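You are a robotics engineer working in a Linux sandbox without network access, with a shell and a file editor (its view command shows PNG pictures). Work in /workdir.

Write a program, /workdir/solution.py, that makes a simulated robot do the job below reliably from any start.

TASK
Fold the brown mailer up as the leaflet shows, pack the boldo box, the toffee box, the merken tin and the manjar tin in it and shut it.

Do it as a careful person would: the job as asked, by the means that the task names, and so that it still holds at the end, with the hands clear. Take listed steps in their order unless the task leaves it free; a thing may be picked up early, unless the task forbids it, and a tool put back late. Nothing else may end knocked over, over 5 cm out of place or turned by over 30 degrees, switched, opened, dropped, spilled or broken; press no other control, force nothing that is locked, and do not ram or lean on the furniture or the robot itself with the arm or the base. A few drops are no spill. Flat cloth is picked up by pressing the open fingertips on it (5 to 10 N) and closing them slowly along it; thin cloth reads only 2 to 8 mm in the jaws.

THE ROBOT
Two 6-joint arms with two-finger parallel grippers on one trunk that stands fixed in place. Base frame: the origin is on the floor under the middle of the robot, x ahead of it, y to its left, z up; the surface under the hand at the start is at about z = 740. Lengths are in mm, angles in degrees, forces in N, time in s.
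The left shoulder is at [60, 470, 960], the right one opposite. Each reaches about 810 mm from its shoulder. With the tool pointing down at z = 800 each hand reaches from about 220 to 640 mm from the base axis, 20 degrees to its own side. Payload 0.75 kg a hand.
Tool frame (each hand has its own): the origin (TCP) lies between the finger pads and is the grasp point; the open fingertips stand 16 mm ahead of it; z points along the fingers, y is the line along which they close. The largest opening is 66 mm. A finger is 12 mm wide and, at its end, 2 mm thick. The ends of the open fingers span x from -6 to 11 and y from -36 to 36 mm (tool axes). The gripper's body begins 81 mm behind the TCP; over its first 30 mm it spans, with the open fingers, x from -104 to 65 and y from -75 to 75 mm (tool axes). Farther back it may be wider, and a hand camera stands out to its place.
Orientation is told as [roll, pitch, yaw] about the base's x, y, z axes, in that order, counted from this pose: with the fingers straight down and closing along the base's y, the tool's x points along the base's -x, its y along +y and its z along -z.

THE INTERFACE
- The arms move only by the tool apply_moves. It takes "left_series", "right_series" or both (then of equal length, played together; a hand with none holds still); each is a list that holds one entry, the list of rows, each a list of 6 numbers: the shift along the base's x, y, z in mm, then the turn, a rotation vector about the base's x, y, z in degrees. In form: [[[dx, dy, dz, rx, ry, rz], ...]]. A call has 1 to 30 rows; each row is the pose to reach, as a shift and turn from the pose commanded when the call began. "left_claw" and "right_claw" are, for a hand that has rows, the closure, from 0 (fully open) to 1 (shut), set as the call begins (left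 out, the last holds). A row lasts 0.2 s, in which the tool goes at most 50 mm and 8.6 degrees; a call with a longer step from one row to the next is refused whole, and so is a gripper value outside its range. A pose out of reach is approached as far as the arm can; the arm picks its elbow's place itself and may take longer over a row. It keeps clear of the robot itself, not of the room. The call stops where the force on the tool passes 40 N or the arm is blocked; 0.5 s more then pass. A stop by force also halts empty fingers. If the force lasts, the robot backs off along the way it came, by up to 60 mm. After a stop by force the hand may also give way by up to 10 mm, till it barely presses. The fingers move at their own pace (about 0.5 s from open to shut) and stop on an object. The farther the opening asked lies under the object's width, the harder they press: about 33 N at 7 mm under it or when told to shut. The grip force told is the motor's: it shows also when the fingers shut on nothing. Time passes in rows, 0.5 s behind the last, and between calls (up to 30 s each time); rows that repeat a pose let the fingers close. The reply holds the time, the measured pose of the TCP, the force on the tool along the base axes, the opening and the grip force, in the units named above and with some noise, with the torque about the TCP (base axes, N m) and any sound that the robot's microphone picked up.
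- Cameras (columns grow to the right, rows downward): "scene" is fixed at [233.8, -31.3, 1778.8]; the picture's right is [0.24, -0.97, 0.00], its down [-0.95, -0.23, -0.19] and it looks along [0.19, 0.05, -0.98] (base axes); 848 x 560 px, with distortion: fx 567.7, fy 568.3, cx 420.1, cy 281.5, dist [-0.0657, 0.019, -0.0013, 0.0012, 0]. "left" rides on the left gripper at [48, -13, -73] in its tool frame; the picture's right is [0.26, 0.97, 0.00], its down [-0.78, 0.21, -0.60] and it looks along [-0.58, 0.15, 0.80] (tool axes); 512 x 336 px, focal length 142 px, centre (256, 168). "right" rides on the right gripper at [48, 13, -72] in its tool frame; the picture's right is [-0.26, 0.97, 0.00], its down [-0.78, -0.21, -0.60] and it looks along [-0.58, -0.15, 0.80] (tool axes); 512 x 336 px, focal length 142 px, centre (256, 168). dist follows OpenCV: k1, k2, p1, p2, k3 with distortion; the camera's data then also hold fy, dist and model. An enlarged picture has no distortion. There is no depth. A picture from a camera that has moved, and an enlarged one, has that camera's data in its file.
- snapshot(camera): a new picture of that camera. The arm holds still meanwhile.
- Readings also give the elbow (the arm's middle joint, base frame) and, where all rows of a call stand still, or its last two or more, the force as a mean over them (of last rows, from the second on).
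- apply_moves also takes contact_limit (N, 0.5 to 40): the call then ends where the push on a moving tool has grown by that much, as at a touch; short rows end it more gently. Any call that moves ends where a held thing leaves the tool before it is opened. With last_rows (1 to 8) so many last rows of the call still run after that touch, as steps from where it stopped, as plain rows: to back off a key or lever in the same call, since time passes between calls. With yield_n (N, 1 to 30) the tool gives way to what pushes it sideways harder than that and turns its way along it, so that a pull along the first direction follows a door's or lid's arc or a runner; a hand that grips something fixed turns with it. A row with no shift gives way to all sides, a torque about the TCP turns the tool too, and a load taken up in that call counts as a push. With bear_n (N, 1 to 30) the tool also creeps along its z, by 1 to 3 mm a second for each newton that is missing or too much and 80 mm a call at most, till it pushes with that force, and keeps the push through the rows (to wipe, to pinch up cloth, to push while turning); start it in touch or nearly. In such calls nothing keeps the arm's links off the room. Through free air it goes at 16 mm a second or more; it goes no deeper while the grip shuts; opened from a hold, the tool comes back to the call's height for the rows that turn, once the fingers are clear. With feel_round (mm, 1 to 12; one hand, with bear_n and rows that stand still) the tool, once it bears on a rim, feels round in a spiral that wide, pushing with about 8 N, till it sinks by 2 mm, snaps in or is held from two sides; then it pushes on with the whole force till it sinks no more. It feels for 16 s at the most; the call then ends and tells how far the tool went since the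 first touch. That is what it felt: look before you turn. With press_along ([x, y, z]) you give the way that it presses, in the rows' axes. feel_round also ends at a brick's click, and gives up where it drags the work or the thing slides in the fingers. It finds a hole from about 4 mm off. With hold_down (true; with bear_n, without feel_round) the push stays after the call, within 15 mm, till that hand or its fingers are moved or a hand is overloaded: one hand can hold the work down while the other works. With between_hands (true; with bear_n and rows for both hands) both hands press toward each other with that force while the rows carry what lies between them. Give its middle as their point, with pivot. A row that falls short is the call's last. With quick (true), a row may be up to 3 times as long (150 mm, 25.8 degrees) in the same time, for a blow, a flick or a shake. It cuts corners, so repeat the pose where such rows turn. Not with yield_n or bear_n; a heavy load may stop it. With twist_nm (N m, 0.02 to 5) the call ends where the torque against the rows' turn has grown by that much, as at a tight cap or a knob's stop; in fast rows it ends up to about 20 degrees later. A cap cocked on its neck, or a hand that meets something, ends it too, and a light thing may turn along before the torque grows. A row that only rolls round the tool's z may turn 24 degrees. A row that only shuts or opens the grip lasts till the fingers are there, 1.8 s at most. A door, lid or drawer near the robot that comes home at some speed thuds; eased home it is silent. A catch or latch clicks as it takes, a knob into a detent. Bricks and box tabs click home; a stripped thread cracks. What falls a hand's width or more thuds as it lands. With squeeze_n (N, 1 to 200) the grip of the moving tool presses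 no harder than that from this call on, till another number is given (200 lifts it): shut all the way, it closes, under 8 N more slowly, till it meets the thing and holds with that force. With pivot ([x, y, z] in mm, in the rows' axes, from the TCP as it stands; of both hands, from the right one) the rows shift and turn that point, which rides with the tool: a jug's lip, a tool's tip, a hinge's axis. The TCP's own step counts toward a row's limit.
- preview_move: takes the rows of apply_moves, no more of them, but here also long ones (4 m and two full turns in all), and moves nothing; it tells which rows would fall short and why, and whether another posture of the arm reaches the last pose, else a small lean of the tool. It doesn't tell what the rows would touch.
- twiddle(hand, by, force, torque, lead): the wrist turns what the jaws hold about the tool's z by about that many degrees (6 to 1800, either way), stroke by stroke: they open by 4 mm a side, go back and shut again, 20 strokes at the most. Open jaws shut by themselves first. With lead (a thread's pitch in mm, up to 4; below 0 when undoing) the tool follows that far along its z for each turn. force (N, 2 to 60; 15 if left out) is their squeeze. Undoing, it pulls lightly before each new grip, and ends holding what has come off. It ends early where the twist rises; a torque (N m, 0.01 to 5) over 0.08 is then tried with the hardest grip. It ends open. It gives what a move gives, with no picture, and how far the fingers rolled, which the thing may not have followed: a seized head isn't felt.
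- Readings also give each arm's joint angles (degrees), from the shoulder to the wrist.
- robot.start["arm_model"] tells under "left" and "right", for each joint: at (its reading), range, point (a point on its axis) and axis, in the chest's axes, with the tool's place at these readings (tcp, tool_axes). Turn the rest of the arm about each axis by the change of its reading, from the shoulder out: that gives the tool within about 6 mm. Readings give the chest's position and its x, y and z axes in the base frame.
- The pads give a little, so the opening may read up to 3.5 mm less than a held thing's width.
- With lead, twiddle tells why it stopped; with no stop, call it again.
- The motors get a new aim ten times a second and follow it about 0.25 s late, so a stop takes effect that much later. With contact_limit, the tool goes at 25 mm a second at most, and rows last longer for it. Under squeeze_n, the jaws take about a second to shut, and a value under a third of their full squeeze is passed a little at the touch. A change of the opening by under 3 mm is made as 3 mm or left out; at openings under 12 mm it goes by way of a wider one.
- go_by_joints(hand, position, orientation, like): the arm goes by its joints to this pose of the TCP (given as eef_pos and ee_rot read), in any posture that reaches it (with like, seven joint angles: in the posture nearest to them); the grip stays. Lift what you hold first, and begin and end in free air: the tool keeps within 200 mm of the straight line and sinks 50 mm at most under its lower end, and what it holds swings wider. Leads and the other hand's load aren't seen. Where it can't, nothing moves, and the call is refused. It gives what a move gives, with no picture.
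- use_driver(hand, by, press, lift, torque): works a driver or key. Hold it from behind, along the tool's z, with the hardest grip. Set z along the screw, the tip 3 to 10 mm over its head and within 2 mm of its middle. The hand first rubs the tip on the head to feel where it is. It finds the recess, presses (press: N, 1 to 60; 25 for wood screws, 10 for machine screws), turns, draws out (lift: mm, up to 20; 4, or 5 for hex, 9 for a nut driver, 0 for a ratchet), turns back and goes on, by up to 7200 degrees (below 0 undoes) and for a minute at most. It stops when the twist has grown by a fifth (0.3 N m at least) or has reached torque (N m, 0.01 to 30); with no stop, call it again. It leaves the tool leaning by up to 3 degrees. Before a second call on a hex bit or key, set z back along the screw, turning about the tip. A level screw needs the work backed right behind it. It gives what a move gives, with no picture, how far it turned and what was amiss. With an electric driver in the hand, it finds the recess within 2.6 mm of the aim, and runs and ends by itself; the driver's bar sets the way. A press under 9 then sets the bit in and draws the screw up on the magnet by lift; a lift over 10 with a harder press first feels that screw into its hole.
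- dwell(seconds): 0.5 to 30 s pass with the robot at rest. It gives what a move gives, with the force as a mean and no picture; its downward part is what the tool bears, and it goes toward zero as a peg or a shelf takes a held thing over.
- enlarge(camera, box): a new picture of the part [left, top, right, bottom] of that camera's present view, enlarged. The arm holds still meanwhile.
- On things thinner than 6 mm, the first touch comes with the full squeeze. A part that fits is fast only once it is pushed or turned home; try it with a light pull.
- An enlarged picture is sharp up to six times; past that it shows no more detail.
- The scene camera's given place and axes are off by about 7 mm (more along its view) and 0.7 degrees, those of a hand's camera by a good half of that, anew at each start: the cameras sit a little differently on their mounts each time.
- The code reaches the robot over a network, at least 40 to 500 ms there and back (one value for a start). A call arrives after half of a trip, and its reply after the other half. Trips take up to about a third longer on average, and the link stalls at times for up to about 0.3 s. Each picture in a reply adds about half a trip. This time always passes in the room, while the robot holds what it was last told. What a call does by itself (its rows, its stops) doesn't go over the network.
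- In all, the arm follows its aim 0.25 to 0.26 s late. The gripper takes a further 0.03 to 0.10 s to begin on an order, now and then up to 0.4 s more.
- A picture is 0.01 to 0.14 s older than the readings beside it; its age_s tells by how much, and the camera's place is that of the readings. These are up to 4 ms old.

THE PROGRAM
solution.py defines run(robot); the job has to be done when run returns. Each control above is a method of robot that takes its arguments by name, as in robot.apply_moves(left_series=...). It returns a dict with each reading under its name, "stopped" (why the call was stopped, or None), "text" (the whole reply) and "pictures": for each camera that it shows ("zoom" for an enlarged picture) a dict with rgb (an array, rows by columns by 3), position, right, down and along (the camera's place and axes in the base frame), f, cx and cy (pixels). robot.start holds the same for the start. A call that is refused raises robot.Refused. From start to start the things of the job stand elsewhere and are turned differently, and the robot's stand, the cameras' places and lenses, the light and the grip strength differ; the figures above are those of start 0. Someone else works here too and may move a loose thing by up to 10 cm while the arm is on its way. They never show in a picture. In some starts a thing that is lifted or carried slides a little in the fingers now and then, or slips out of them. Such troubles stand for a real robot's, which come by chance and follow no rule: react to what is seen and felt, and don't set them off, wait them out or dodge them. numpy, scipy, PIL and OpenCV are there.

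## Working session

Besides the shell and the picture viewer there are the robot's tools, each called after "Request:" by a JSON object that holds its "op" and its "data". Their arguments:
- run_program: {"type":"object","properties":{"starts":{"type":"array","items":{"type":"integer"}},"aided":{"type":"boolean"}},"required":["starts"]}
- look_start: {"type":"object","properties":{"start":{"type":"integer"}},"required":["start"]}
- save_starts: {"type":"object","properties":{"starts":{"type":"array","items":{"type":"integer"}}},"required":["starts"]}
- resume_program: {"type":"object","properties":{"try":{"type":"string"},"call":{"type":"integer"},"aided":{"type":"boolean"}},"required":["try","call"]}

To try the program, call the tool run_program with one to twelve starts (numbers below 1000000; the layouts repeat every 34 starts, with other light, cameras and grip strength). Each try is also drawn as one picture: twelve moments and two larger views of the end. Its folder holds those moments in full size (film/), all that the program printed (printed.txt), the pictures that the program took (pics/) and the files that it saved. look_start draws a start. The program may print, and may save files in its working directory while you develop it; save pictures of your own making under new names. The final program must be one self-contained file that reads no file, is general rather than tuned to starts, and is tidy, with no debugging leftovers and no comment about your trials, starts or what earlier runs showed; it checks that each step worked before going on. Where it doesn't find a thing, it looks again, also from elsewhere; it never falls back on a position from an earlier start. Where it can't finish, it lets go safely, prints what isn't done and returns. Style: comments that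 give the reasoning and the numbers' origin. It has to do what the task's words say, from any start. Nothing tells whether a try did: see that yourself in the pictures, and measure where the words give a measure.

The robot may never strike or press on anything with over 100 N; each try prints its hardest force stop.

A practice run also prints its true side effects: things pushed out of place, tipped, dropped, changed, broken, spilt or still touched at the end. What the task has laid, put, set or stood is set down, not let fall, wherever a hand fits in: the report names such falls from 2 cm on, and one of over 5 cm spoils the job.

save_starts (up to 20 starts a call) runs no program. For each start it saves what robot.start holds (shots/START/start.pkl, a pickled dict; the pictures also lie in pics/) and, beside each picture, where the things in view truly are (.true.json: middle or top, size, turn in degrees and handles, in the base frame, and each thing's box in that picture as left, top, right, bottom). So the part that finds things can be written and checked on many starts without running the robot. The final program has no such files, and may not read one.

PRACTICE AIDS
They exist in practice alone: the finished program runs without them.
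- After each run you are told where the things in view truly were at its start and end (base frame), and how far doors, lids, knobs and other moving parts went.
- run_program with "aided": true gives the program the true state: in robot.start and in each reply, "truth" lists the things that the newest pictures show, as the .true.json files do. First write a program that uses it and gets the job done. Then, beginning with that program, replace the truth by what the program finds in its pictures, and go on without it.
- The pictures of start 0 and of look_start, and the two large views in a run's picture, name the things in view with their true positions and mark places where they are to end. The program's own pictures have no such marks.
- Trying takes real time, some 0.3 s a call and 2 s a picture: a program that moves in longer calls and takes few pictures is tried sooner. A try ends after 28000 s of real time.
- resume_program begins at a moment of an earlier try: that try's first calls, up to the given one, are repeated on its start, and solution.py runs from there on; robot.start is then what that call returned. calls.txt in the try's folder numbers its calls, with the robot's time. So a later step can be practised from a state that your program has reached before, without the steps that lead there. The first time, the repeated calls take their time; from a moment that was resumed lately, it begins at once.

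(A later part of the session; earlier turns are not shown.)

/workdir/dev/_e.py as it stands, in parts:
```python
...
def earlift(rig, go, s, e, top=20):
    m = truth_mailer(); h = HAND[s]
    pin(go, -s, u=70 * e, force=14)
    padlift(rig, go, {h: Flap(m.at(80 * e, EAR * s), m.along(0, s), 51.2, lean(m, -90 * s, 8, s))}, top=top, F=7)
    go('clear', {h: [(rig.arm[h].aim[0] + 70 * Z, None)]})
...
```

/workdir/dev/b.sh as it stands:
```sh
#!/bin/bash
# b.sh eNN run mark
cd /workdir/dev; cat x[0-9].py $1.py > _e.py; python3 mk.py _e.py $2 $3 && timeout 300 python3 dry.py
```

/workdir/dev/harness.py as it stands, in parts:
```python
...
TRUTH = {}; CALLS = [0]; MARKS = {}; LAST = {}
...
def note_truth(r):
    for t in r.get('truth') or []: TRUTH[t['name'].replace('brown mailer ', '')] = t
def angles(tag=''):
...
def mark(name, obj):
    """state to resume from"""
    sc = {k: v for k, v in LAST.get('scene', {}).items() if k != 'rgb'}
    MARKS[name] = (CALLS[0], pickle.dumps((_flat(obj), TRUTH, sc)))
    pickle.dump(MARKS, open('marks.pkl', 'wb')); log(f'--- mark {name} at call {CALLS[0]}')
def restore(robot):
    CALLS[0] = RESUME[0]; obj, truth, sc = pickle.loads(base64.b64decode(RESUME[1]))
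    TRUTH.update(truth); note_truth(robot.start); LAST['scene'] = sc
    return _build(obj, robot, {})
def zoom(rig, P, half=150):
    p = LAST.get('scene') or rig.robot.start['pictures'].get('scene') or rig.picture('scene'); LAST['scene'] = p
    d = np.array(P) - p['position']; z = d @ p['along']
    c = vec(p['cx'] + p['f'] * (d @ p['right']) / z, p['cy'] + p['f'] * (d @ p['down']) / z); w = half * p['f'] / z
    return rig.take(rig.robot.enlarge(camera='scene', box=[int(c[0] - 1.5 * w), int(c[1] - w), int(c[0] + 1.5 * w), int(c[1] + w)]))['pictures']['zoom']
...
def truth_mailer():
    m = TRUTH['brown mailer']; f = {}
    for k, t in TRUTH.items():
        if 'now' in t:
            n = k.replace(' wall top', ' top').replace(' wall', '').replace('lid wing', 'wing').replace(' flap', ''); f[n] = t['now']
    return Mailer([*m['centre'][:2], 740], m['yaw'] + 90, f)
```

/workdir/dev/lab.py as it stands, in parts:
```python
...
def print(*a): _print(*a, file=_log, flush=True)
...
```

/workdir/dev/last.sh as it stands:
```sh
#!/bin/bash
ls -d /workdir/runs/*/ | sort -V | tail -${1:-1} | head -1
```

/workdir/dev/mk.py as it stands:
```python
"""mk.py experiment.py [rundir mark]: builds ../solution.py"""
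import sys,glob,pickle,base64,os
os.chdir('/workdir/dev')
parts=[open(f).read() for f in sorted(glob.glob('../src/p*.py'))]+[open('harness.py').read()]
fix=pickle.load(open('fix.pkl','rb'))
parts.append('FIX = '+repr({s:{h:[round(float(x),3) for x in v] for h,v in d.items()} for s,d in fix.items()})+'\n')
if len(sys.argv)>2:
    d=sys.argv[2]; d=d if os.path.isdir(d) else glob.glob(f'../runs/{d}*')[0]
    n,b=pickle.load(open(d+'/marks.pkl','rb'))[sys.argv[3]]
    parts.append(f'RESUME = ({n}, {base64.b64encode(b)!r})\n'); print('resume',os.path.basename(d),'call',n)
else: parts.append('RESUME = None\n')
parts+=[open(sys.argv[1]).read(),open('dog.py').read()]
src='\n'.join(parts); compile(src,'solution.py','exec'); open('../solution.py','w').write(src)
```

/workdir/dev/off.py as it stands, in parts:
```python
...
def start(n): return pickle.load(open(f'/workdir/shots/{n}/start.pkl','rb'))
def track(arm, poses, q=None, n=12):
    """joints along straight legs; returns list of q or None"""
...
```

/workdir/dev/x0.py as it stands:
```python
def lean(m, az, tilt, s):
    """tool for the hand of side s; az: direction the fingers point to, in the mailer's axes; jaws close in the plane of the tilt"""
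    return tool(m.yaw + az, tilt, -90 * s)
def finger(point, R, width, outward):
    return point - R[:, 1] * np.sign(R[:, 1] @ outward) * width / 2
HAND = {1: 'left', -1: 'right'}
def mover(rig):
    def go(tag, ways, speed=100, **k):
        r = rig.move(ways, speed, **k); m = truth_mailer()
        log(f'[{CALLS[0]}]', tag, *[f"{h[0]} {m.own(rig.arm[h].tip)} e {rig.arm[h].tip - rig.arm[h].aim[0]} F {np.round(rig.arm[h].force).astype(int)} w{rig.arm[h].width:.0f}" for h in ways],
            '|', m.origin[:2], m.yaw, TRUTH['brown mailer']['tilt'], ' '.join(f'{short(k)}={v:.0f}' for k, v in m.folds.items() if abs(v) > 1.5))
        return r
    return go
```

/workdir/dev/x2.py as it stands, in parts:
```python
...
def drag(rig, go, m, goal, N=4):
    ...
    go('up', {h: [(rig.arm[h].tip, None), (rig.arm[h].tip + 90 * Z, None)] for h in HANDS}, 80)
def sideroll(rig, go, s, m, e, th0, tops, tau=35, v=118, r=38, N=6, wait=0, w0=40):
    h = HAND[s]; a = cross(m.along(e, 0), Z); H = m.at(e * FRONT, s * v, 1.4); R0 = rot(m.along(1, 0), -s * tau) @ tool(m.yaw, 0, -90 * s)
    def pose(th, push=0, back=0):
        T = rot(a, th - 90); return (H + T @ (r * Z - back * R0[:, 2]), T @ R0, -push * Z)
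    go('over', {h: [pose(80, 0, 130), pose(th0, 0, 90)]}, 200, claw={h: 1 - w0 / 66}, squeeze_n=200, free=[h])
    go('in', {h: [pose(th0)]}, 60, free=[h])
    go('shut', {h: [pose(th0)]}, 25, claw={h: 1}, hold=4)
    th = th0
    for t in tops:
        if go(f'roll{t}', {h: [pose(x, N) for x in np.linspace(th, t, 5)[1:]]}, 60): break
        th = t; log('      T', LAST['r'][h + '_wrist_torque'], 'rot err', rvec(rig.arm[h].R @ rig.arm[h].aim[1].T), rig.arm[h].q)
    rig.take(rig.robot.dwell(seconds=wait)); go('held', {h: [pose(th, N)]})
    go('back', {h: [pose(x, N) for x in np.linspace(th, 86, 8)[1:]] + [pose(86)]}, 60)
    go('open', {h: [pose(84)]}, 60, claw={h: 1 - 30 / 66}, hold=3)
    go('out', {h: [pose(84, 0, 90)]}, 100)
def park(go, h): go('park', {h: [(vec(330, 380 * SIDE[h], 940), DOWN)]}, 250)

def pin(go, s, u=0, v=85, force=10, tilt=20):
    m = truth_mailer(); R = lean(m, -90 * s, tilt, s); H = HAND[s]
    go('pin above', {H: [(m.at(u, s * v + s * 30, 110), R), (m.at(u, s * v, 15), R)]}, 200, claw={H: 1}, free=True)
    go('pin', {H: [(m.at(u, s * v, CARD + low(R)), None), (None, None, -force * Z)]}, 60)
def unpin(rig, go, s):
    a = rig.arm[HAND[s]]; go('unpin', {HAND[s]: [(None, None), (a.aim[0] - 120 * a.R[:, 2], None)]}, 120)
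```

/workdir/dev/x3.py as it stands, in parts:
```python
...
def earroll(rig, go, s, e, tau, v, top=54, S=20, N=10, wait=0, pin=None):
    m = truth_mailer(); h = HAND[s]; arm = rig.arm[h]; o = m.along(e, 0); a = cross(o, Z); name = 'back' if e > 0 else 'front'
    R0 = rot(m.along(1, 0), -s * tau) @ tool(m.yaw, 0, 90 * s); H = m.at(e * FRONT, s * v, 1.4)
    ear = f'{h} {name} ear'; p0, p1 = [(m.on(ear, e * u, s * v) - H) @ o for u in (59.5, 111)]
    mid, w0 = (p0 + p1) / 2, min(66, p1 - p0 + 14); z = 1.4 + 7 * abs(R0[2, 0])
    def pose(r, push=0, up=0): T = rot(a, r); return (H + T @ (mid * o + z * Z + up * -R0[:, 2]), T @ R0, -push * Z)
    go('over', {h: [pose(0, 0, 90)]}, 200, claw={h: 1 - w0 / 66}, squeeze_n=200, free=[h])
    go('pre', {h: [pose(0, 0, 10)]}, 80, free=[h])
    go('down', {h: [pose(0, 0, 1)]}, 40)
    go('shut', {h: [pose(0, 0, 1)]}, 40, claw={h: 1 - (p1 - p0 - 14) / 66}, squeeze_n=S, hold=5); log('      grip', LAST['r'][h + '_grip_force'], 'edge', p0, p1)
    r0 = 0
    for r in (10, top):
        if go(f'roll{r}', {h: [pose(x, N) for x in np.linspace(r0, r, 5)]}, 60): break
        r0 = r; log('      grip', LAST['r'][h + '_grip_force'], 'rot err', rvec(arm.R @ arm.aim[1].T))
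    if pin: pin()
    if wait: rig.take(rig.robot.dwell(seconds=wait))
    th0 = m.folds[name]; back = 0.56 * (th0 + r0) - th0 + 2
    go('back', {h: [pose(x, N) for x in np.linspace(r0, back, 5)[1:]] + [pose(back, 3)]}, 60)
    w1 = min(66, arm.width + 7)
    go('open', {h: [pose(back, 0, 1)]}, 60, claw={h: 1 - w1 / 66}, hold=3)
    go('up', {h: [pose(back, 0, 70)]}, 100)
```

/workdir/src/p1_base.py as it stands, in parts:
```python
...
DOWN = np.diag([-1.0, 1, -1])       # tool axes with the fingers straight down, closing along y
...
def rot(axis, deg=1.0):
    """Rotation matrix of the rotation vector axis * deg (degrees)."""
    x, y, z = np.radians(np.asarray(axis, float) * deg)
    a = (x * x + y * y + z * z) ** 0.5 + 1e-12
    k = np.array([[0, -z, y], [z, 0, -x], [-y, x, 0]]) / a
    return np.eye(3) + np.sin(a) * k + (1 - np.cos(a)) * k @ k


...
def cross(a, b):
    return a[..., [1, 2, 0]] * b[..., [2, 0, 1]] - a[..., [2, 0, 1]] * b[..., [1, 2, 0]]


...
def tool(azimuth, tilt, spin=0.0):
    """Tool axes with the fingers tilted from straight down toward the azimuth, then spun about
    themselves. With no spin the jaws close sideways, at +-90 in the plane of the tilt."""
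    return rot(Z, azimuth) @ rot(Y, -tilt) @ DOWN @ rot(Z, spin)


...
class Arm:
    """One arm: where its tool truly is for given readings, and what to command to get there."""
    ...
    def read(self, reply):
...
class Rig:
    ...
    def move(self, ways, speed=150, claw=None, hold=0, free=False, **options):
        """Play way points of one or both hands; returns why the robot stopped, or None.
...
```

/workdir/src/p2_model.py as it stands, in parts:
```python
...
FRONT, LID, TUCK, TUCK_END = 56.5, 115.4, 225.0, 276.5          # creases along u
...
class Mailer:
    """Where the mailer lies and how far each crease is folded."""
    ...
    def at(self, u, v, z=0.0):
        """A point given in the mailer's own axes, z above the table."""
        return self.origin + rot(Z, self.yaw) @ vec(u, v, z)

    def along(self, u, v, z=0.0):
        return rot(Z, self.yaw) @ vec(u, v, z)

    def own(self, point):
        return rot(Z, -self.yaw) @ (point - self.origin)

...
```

View /workdir/tmp/v.png

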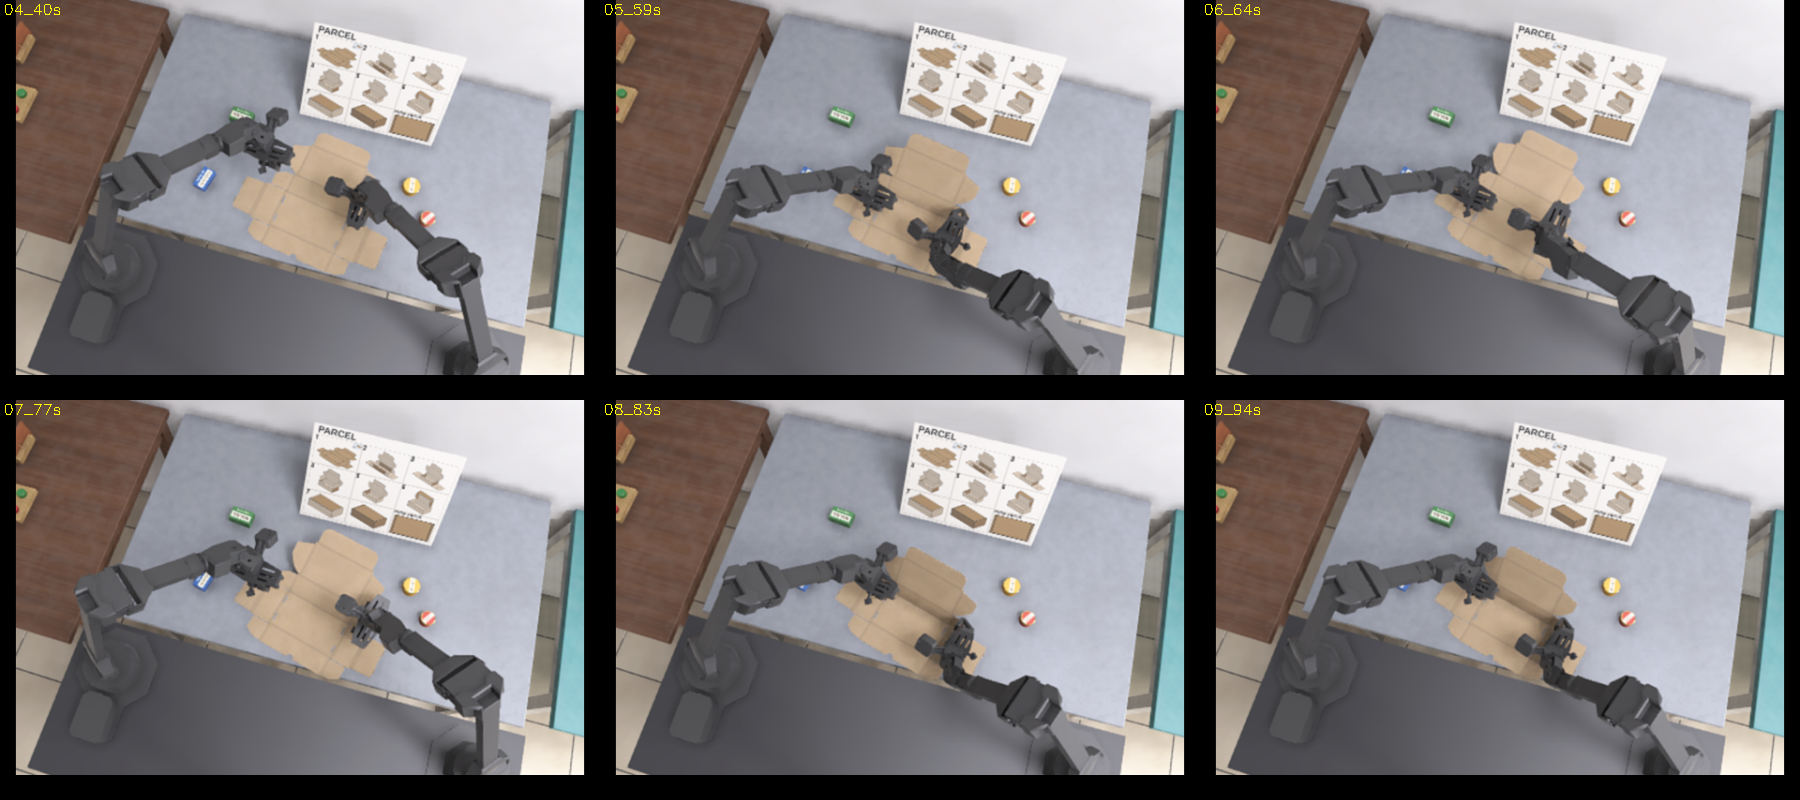

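```bash
cd /workdir/dev; python3 - <<'E'
s=open('x2.py').read()
s=s.replace("R = lean(m, -90 * s, tilt, s); H = HAND[s]","R = tool(m.yaw - 90 * s, tilt, 180); H = HAND[s]")
open('x2.py','w').write(s)
s=open('x3.py').read()
s=s.replace("back = 0.56 * (th0 + r0) - th0 + 2","back = 0.55 * (th0 + r0) - th0 + 8").replace("+ [pose(back, 3)]}","+ [pose(back, N)]}").replace("go('open', {h: [pose(back, 0, 1)]}","go('open', {h: [pose(back, 4)]}")
s=s.replace("    go('up', {h: [pose(back, 0, 70)]}, 100)","    go('up1', {h: [pose(back, 0, 12)]}, 60)\n    go('up', {h: [pose(back, 0, 70)]}, 100)")
open('x3.py','w').write(s)
s=open('x0.py').read()
s=s.replace("r = rig.move(ways, speed, **k); m = truth_mailer()","r = rig.move(ways, speed, **k); keep = LAST['r']\n        if tag in SNAP: rig.robot.snapshot(camera='scene')\n        LAST['r'] = keep; m = truth_mailer()").replace("HAND = {","SNAP = set()\nHAND = {")
open('x0.py','w').write(s)
E
cat > e18.py <<'E'
LIMIT = 900
@guarded
def run(robot):
    rig = restore(robot); go = mover(rig); m = truth_mailer()
    s = -1; SNAP.update(('pin', 'back', 'open', 'up1', 'up'))
    park(go, 'left')
    earroll(rig, go, s, 1, 0, 123, wait=10, pin=lambda: pin(go, -s, u=-15))
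    unpin(rig, go, -s); mark('b1', rig)
    earroll(rig, go, s, 1, 15, 126, wait=10, pin=lambda: pin(go, -s, u=-15))
    unpin(rig, go, -s); mark('b2', rig)
    zoom(rig, m.at(0, 0, 50), 200)
E
./b.sh e18 051 ear
```

```text
resume 051_start23 call 17
--- mark b2 at call 56

['up1', 'up', 'unpin']
```

Request:
{"op": "resume_program", "data": {"try": "051_start23", "call": 17, "aided": true}}

```text
start 23: the program ran to its end; ended at 116 s after 41 calls; force stops 0; side effects: none; picture: runs/052_start23/film.png
truly, at the start (base frame, mm): brown mailer middle [358.0, -11.0, 741.0], turned -96.0 degrees; boldo box middle [606.0, 305.0, 755.0], turned 84.0 degrees; brown mailer inside top [362.0, -12.0, 743.0], turned -96.0 degrees; toffee box middle [384.0, 352.0, 751.0], turned 166.0 degrees; merken tin middle [440.0, -312.0, 755.0], turned -35.0 degrees; manjar tin middle [524.0, -247.0, 755.0], turned -176.0 degrees; brown mailer left inner wall middle [379.0, 186.0, 741.0], turned to 0.0 degrees (shut 90.0, open 0.0); brown mailer right outer wall middle [343.0, -143.0, 741.0], turned to -0.0 degrees (shut 90.0, open 0.0); brown mailer left wall top middle [376.0, 154.0, 741.0], turned to 0.0 degrees (shut 90.0, open 0.0); brown mailer right wall top middle [340.0, -176.0, 741.0], turned to 0.0 degrees (shut 90.0, open 0.0); brown mailer right front ear middle [260.0, -126.0, 741.0], turned to -0.0 degrees (shut 90.0, open 0.0); brown mailer left outer wall middle [372.0, 121.0, 741.0], turned to -0.0 degrees (shut 90.0, open 0.0); brown mailer right inner wall middle [336.0, -208.0, 741.0], turned to 0.0 degrees (shut 90.0, open 0.0); brown mailer right back ear middle [428.0, -145.0, 741.0], turned to 0.0 degrees (shut 90.0, open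 0.0); brown mailer left front ear middle [287.0, 122.0, 741.0], turned to -0.0 degrees (shut 90.0, open 0.0); brown mailer left back ear middle [455.0, 104.0, 741.0], turned to 0.0 degrees (shut 90.0, open 0.0)
truly, at the end (base frame, mm): brown mailer middle [344.0, 7.0, 742.0], turned -102.0 degrees; boldo box middle [606.0, 305.0, 755.0], turned 84.0 degrees; brown mailer inside top [348.0, 7.0, 743.0], turned -102.0 degrees; toffee box middle [384.0, 352.0, 751.0], turned 166.0 degrees; merken tin middle [440.0, -312.0, 755.0], turned -35.0 degrees; manjar tin middle [524.0, -247.0, 755.0], turned -176.0 degrees; brown mailer right back ear middle [397.0, -131.0, 757.0], turned to 8.1 degrees (shut 90.0, open 0.0); brown mailer right outer wall middle [317.0, -123.0, 742.0], turned to 0.0 degrees (shut 90.0, open 0.0); brown mailer right wall top middle [310.0, -155.0, 742.0], turned to 0.7 degrees (shut 90.0, open 0.0); brown mailer right inner wall middle [304.0, -186.0, 742.0], turned to 0.2 degrees (shut 90.0, open 0.0); brown mailer right lid wing middle [477.0, -137.0, 792.0], turned to -0.1 degrees (shut 90.0, open 0.0); brown mailer left outer wall middle [372.0, 138.0, 742.0], turned to 0.8 degrees (shut 90.0, open 0.0); brown mailer left wall top middle [379.0, 170.0, 742.0], turned to 0.2 degrees (shut 90.0, open 0.0); brown mailer left inner wall middle [385.0, 201.0, 743.0], turned to 0.1 degrees (shut 90.0, open 0.0); brown mailer left front ear middle [287.0, 147.0, 742.0], turned to 1.1 degrees (shut 90.0, open 0.0); brown mailer right front ear middle [236.0, -97.0, 742.0], turned to 0.0 degrees (shut 90.0, open 0.0)
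truly, parts that move: brown mailer left inner wall turns from 90 (shut) to 0 (open) degrees: 0 at the start, 0 to 0.1 on the way, 0.1 at the end; brown mailer right outer wall turns from 90 (shut) to 0 (open) degrees: -0 at the start, -1.5 to 0.6 on the way, 0 at the end; brown mailer left wall top turns from 90 (shut) to 0 (open) degrees: 0 at the start, 0 to 0.2 on the way, 0.2 at the end; brown mailer right wall top turns from 90 (shut) to 0 (open) degrees: 0 at the start, 0 to 1.3 on the way, 0.7 at the end; brown mailer right front ear turns from 90 (shut) to 0 (open) degrees: -0 at the start, -0 to -0 on the way, 0 at the end; brown mailer left outer wall turns from 90 (shut) to 0 (open) degrees: -0 at the start, -0 to 3 on the way, 0.8 at the end; brown mailer right inner wall turns from 90 (shut) to 0 (open) degrees: 0 at the start, 0 to 0.7 on the way, 0.2 at the end; brown mailer right back ear turns from 90 (shut) to 0 (open) degrees: 0 at the start, -0.6 to 25.7 on the way, 8.1 at the end
```

```bash
cd /workdir; grep -v -e '\] over' -e '\] above' -e 'pin above' -e '\] pre' $(dev/last.sh)/log.txt
```

```text
[18] park l [-74.5 358.2 199.8] e [-2.5  1.5 -0.2] F [10 -4 -1] w0 | [345.  16.] -9.0 0 Rbear=7
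[21] down r [  85.4 -121.2    4.1] e [0.4 1.8 0.3] F [-9 -8  5] w66 | [345.  16.] -9.0 0 Rbear=7
[22] shut r [  84.6 -121.4    4.1] e [0.9 2.8 0.3] F [-8 -8  4] w51 | [344.  16.] -8.0 0 Rbear=6
      grip 19.4 edge 3.0000000000000155 54.49999999999989
[23] roll10 r [  85.9 -120.7    6.1] e [-0.3  0.  -1.7] F [10 12 -2] w51 | [343.  14.] -9.0 0 b=9
      grip 18.0 rot err [ 0.4  0.7 -0.5]
   ![24] stopped in row 7 (right hand): the held thing left the tool; the commanded pose is now the measured one
[24] roll54 r [  73.5 -119.    15.8] e [0. 0. 0.] F [1 3 0] w37 | [344.  10.] -9.0 5 b=6 Rbear=5
[27] pin l [-13.8  84.8   4.2] e [ 0.1 -0.4 -1.4] F [ 0  0 13] w0 | [343.  10.] -9.0 0 b=6 Rbear=5
[30] back r [  77.3 -120.1    7. ] e [ 0.3  0.1 -2.4] F [6 8 1] w37 | [347.  10.] -7.0 0 b=6 Rbear=2
[32] open r [  81.  -121.1    9.5] e [ 3.8 -0.5  0. ] F [-3 -6 -6] w44 | [347.  11.] -7.0 0 b=6 Rbear=3
[34] up1 r [  80.7 -121.4   18.8] e [ 5.2 -1.2 -2.3] F [ 11  10 -10] w44 | [346.  11.] -7.0 3 b=6 Lfear=3 Lbear=2 Lout=3 Rbear=4
[36] up r [  69.4 -115.    75.2] e [ 0.9  1.7 -2.4] F [ 1  1 -8] w44 | [343.  10.] -9.0 0 b=6 Rbear=8
[37] unpin l [-11.7 125.6 119.5] e [ 2.6 -2.   1.2] F [ 3 -4 -6] w0 | [343.   9.] -9.0 3 b=4 Rbear=8
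--- mark b1 at call 37
[40] down r [  85.3 -125.3    5.6] e [0.6 0.9 0. ] F [-8 -8  4] w65 | [343.   9.] -9.0 1 b=4 Rbear=8
[41] shut r [  85.4 -124.5    5.5] e [ 0.7  2.7 -0.1] F [-7 -7  4] w51 | [343.  10.] -9.0 0 b=5 Rbear=7
      grip 18.9 edge 2.725317815509721 54.07353455519599
[42] roll10 r [  86.1 -124.7    7.6] e [-0.1 -0.2 -1.9] F [11  9 -2] w51 | [343.   9.] -10.0 0 b=13 Rbear=3
      grip 17.9 rot err [-0.1  0.3 -0.6]
[43] roll54 r [  73.6 -122.7   26.3] e [ 1.8  0.  -0. ] F [ 0  2 12] w51 | [346.   8.] -11.0 0 b=57
      grip 17.5 rot err [ 1.9  0.2 -0.2]
[46] pin l [-15.8  84.7   4. ] e [-0.8 -0.2 -1.5] F [ 6 -4 12] w0 | [346.   8.] -11.0 0 b=57
[49] back r [  80.3 -122.6   19.6] e [ 1.4 -0.1 -1. ] F [-1  0  0] w51 | [346.   8.] -11.0 0 b=57
[51] open r [  82.4 -121.7   22.9] e [4.7 0.5 2.3] F [ 1 -1 -2] w58 | [347.   8.] -11.0 0 b=57 Rbear=2
[53] up1 r [  77.8 -123.1   28.5] e [ 1.6  1.1 -1.5] F [  6   8 -10] w58 | [344.   8.] -12.0 0 b=57 Rbear=8
[55] up r [  47.  -141.4   73.2] e [ 2.4 -0.8 -2.3] F [ 6  7 -8] w58 | [344.   8.] -12.0 0 b=57 Rbear=8
[56] unpin l [-17.9 124.6 116.4] e [-2.2 -2.1 -1.9] F [ 0  0 -8] w0 | [344.   7.] -12.0 0 b=57 Rbear=8
--- mark b2 at call 56
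```

```bash
cd /workdir/dev; python3 - <<'E'
s=open('harness.py').read()
s=s.replace("TRUTH[t['name'].replace('brown mailer ', '')] = t","TRUTH[t['name'].replace('brown mailer ', '')] = dict(t, call=CALLS[0])")
s=s.replace("    return Mailer([*m['centre'][:2], 740], m['yaw'] + 90, f)","""    out = Mailer([*m['centre'][:2], 740], m['yaw'] + 90, f)
    for name, e, kids in (('back', 1, ('lid', 'left lid wing', 'right lid wing', 'left back ear', 'right back ear')), ('front', -1, ('left front ear', 'right front ear'))):
        age = TRUTH.get(name + ' wall', {}).get('call', -1)
        for k in kids:
            t = TRUTH.get(k)
            if t and t.get('call', -1) > age and abs(t['now']) < 12 and abs(f.get('lid', 0)) < 3:
                p = out.own(np.array(t['centre'])); age = t['call']; out.folds[name] = np.degrees(np.arctan2(p[2] - 1.4, e * p[0] - FRONT))
    return out""")
open('harness.py','w').write(s)
s=open('x2.py').read()
s=s.replace("tau=35, v=118, r=38, N=6, wait=0, w0=40","tau=33, v=124, r=38, N=6, wait=0, w0=56")
s=s.replace("    go('shut', {h: [pose(th0)]}, 25, claw={h: 1}, hold=4)\n    th = th0","    go('shut', {h: [pose(th0)]}, 25, claw={h: 1}, hold=6)\n    th = th0")
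open('x2.py','w').write(s)
E
cat > e18.py <<'E'
LIMIT = 900
@guarded
def run(robot):
    rig = restore(robot); go = mover(rig); m = truth_mailer()
    s = 1; SNAP.update(('unpin', 'out'))
    drag(rig, go, m, Mailer((335, 30, 740), -15))
    for e in (1, -1):
        earlift(rig, go, s, e, 45); unpin(rig, go, -s); park(go, HAND[-s]); mark(f'ear{e}', rig)
        for k, (tau, v) in enumerate(((5, 122), (15, 124))):
            earroll(rig, go, s, e, tau, v, wait=10, pin=lambda: pin(go, -s, u=-15 * e))
            unpin(rig, go, -s); mark(f'r{e}{k}', rig)
    zoom(rig, m.at(0, 0, 50), 200)
E
./b.sh e18 028 park
```

```text
resume 028_start23 call 2
fast joints left [ 45.  36. 102. -16.  13. -45.] [ 46.  35. 106. -54.   9.  -7.]
fast joints left [ 46.  35. 106. -54.   9.  -7.] [ 48.  35. 110. -99.  12.  38.]
--- mark r-11 at call 91

['up1', 'up', 'unpin']
```

```bash
cd /workdir/dev; python3 - <<'E'
s=open('x3.py').read()
s=s.replace("@ tool(m.yaw, 0, 90 * s); H = m.at(e * FRONT, s * v, 1.4)","@ tool(m.yaw, 0, 90 * s if tau < 20 else -90 * s); H = m.at(e * FRONT, s * v, 1.4)")
s=s.replace("    go('over', {h: [pose(0, 0, 90)]}","    go('over', {h: [(pose(0, 0, 110)[0], tool(m.yaw, 0)), pose(0, 0, 90)]}")
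s=s.replace("    go('up', {h: [pose(back, 0, 70)]}, 100)","    go('up', {h: [pose(back, 0, 70), (pose(back, 0, 70)[0] + 30 * Z, R0)]}, 100)")
open('x3.py','w').write(s)
E
cat > e18.py <<'E'
LIMIT = 900
@guarded
def run(robot):
    rig = restore(robot); go = mover(rig); m = truth_mailer()
    s = 1; SNAP.update(('unpin', 'out'))
    drag(rig, go, m, Mailer((335, 30, 740), -15))
    for e in (1, -1):
        earlift(rig, go, s, e, 45); unpin(rig, go, -s); park(go, HAND[-s]); mark(f'ear{e}', rig)
        for k, (tau, v, top) in enumerate(((-8, 124, 55), (30, 118, 48))):
            earroll(rig, go, s, e, tau, v, top, wait=10, pin=lambda: pin(go, -s, u=-15 * e))
            unpin(rig, go, -s); mark(f'r{e}{k}', rig)
    zoom(rig, m.at(0, 0, 50), 200)
E
./b.sh e18 028 park
```

```text
resume 028_start23 call 2
EXC ve
    rows = self.plan(ways, speed)
  File "solution.py", line 228, in plan
    raise Failed(f'the {h} hand cannot reach {np.round(pose[0])}')
sol.Failed: the left hand cannot reach [444.  99. 765.]

    raise Failed(f'the {h} hand cannot reach {np.round(pose[0])}')
sol.Failed: the left hand cannot reach [444.  99. 765.]


['down', 'shut', 'roll10']
```

```bash
cd /workdir/dev; cat > _t.py <<'E'
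exec(open('off.py').read())
st=start(23); s=1;h='left';arm=Arm(h,st)
for pose in ((335,30,-15),(335,0,0),(335,-30,10),(270,30,-15),(270,-30,10)):
  m=Mailer((*pose[:2],740),pose[2]); print(pose)
  for e in (1,-1):
   for tau,spin in ((-8,90),(0,90),(15,90),(30,-90)):
    o=m.along(e,0); a=cross(o,Z); R0=rot(m.along(1,0),-s*tau)@tool(m.yaw,0,spin*s); H=m.at(e*FRONT,s*122,1.4)
    P=[(H+rot(a,r)@(29*o+2*Z),rot(a,r)@R0) for r in range(0,56,9)]
    q=track(arm,[(P[0][0]+80*Z,DOWN)]+P,n=6)
    if q[-1] is None: print('  ',e,tau,'none'); continue
    q=np.array(q[1:]); 
    if e==1 or tau in(0,30): print('  ',e,tau,'q2max',int(q[:,1].max()),'q4',q[[0,-1],3].astype(int),'q5min',int(q[:,4].min()),'q6',q[[0,-1],5].astype(int))
E
timeout 500 python3 _t.py
```

```text
(335, 30, -15)
   1 -8 q2max 51 q4 [  -7 -101] q5min 31 q6 [-56  48]
   1 0 q2max 48 q4 [   0 -119] q5min 21 q6 [-63  61]
   1 15 q2max 45 q4 [18 20] q5min -34 q6 [-80 -88]
   1 30 q2max 45 q4 [ 40 162] q5min 20 q6 [ 76 -63]
   -1 0 q2max 59 q4 [ 0 21] q5min 37 q6 [-51 -68]
   -1 30 q2max 51 q4 [66 41] q5min 30 q6 [ 51 101]
(335, 0, 0)
   1 -8 q2max 49 q4 [ -6 -78] q5min 45 q6 [-40  41]
   1 0 q2max 45 q4 [  0 -90] q5min 34 q6 [-45  51]
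   1 15 q2max 40 q4 [  17 -123] q5min 12 q6 [-63  77]
   1 30 q2max 39 q4 [ 49 198] q5min 11 q6 [ 83 -75]
   -1 0 q2max 55 q4 [ 0 33] q5min 40 q6 [-28 -57]
   -1 30 q2max 46 q4 [92 56] q5min 18 q6 [ 52 102]
(335, -30, 10)
   1 -8 q2max 49 q4 [ -4 -65] q5min 54 q6 [-28  37]
   1 0 q2max 44 q4 [  0 -74] q5min 42 q6 [-32  45]
   1 15 q2max 39 q4 [ 15 -99] q5min 20 q6 [-47  66]
   1 30 q2max 37 q4 [ 54 224] q5min 3 q6 [ 90 -84]
   -1 0 q2max 54 q4 [ 0 42] q5min 44 q6 [-13 -50]
   -1 30 q2max 44 q4 [107  69] q5min 9 q6 [ 56 103]
(270, 30, -15)
   1 -8 q2max 43 q4 [ -7 -97] q5min 34 q6 [-50  53]
   1 0 q2max 40 q4 [   0 -113] q5min 23 q6 [-58  65]
   1 15 q2max 37 q4 [  20 -150] q5min 2 q6 [-79  91]
   1 30 q2max 38 q4 [ 47 173] q5min 19 q6 [ 71 -68]
   -1 0 q2max 51 q4 [ 0 24] q5min 33 q6 [-42 -68]
   -1 30 q2max 45 q4 [85 45] q5min 25 q6 [40 96]
(270, -30, 10)
   1 -8 q2max 45 q4 [ -3 -61] q5min 53 q6 [-22  42]
   1 0 q2max 41 q4 [  0 -69] q5min 41 q6 [-26  50]
   1 15 q2max 37 q4 [ 15 -93] q5min 19 q6 [-43  70]
   1 30 q2max 36 q4 [ 71 234] q5min 7 q6 [ 78 -83]
   -1 0 q2max 48 q4 [ 0 46] q5min 42 q6 [ -4 -53]
   -1 30 q2max 40 q4 [154  78] q5min 7 q6 [19 96]
```

```bash
cd /workdir; ls; ls dev src; cat b.sh
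```

```text
dev
pics
runs
shots
solution.py
src
start0
tmp
dev:
_e.py
_t.py
an1.py
an2.py
an3.py
an4.py
an5.py
an6.py
b.sh
cal_off.py
dog.py
dry.py
e1.py
e10.py
e11.py
e12.py
e13.py
e14.py
e15.py
e16.py
e17.py
e18.py
e19.py
e2.py
e20.py
e3.py
e4.py
e5.py
e6.py
e7.py
e8.py
e9.py
fix.pkl
fric.pkl
handpic.py
harness.py
ikpart.py
kin.py
lab.py
last.sh
mk.py
mont.py
off.py
plan.py
truevsread.pkl
vis0.py
x0.py
x1.py
x2.py
x3.py

src:
p1_base.py
p2_model.pycat: b.sh: No such file or directory
```

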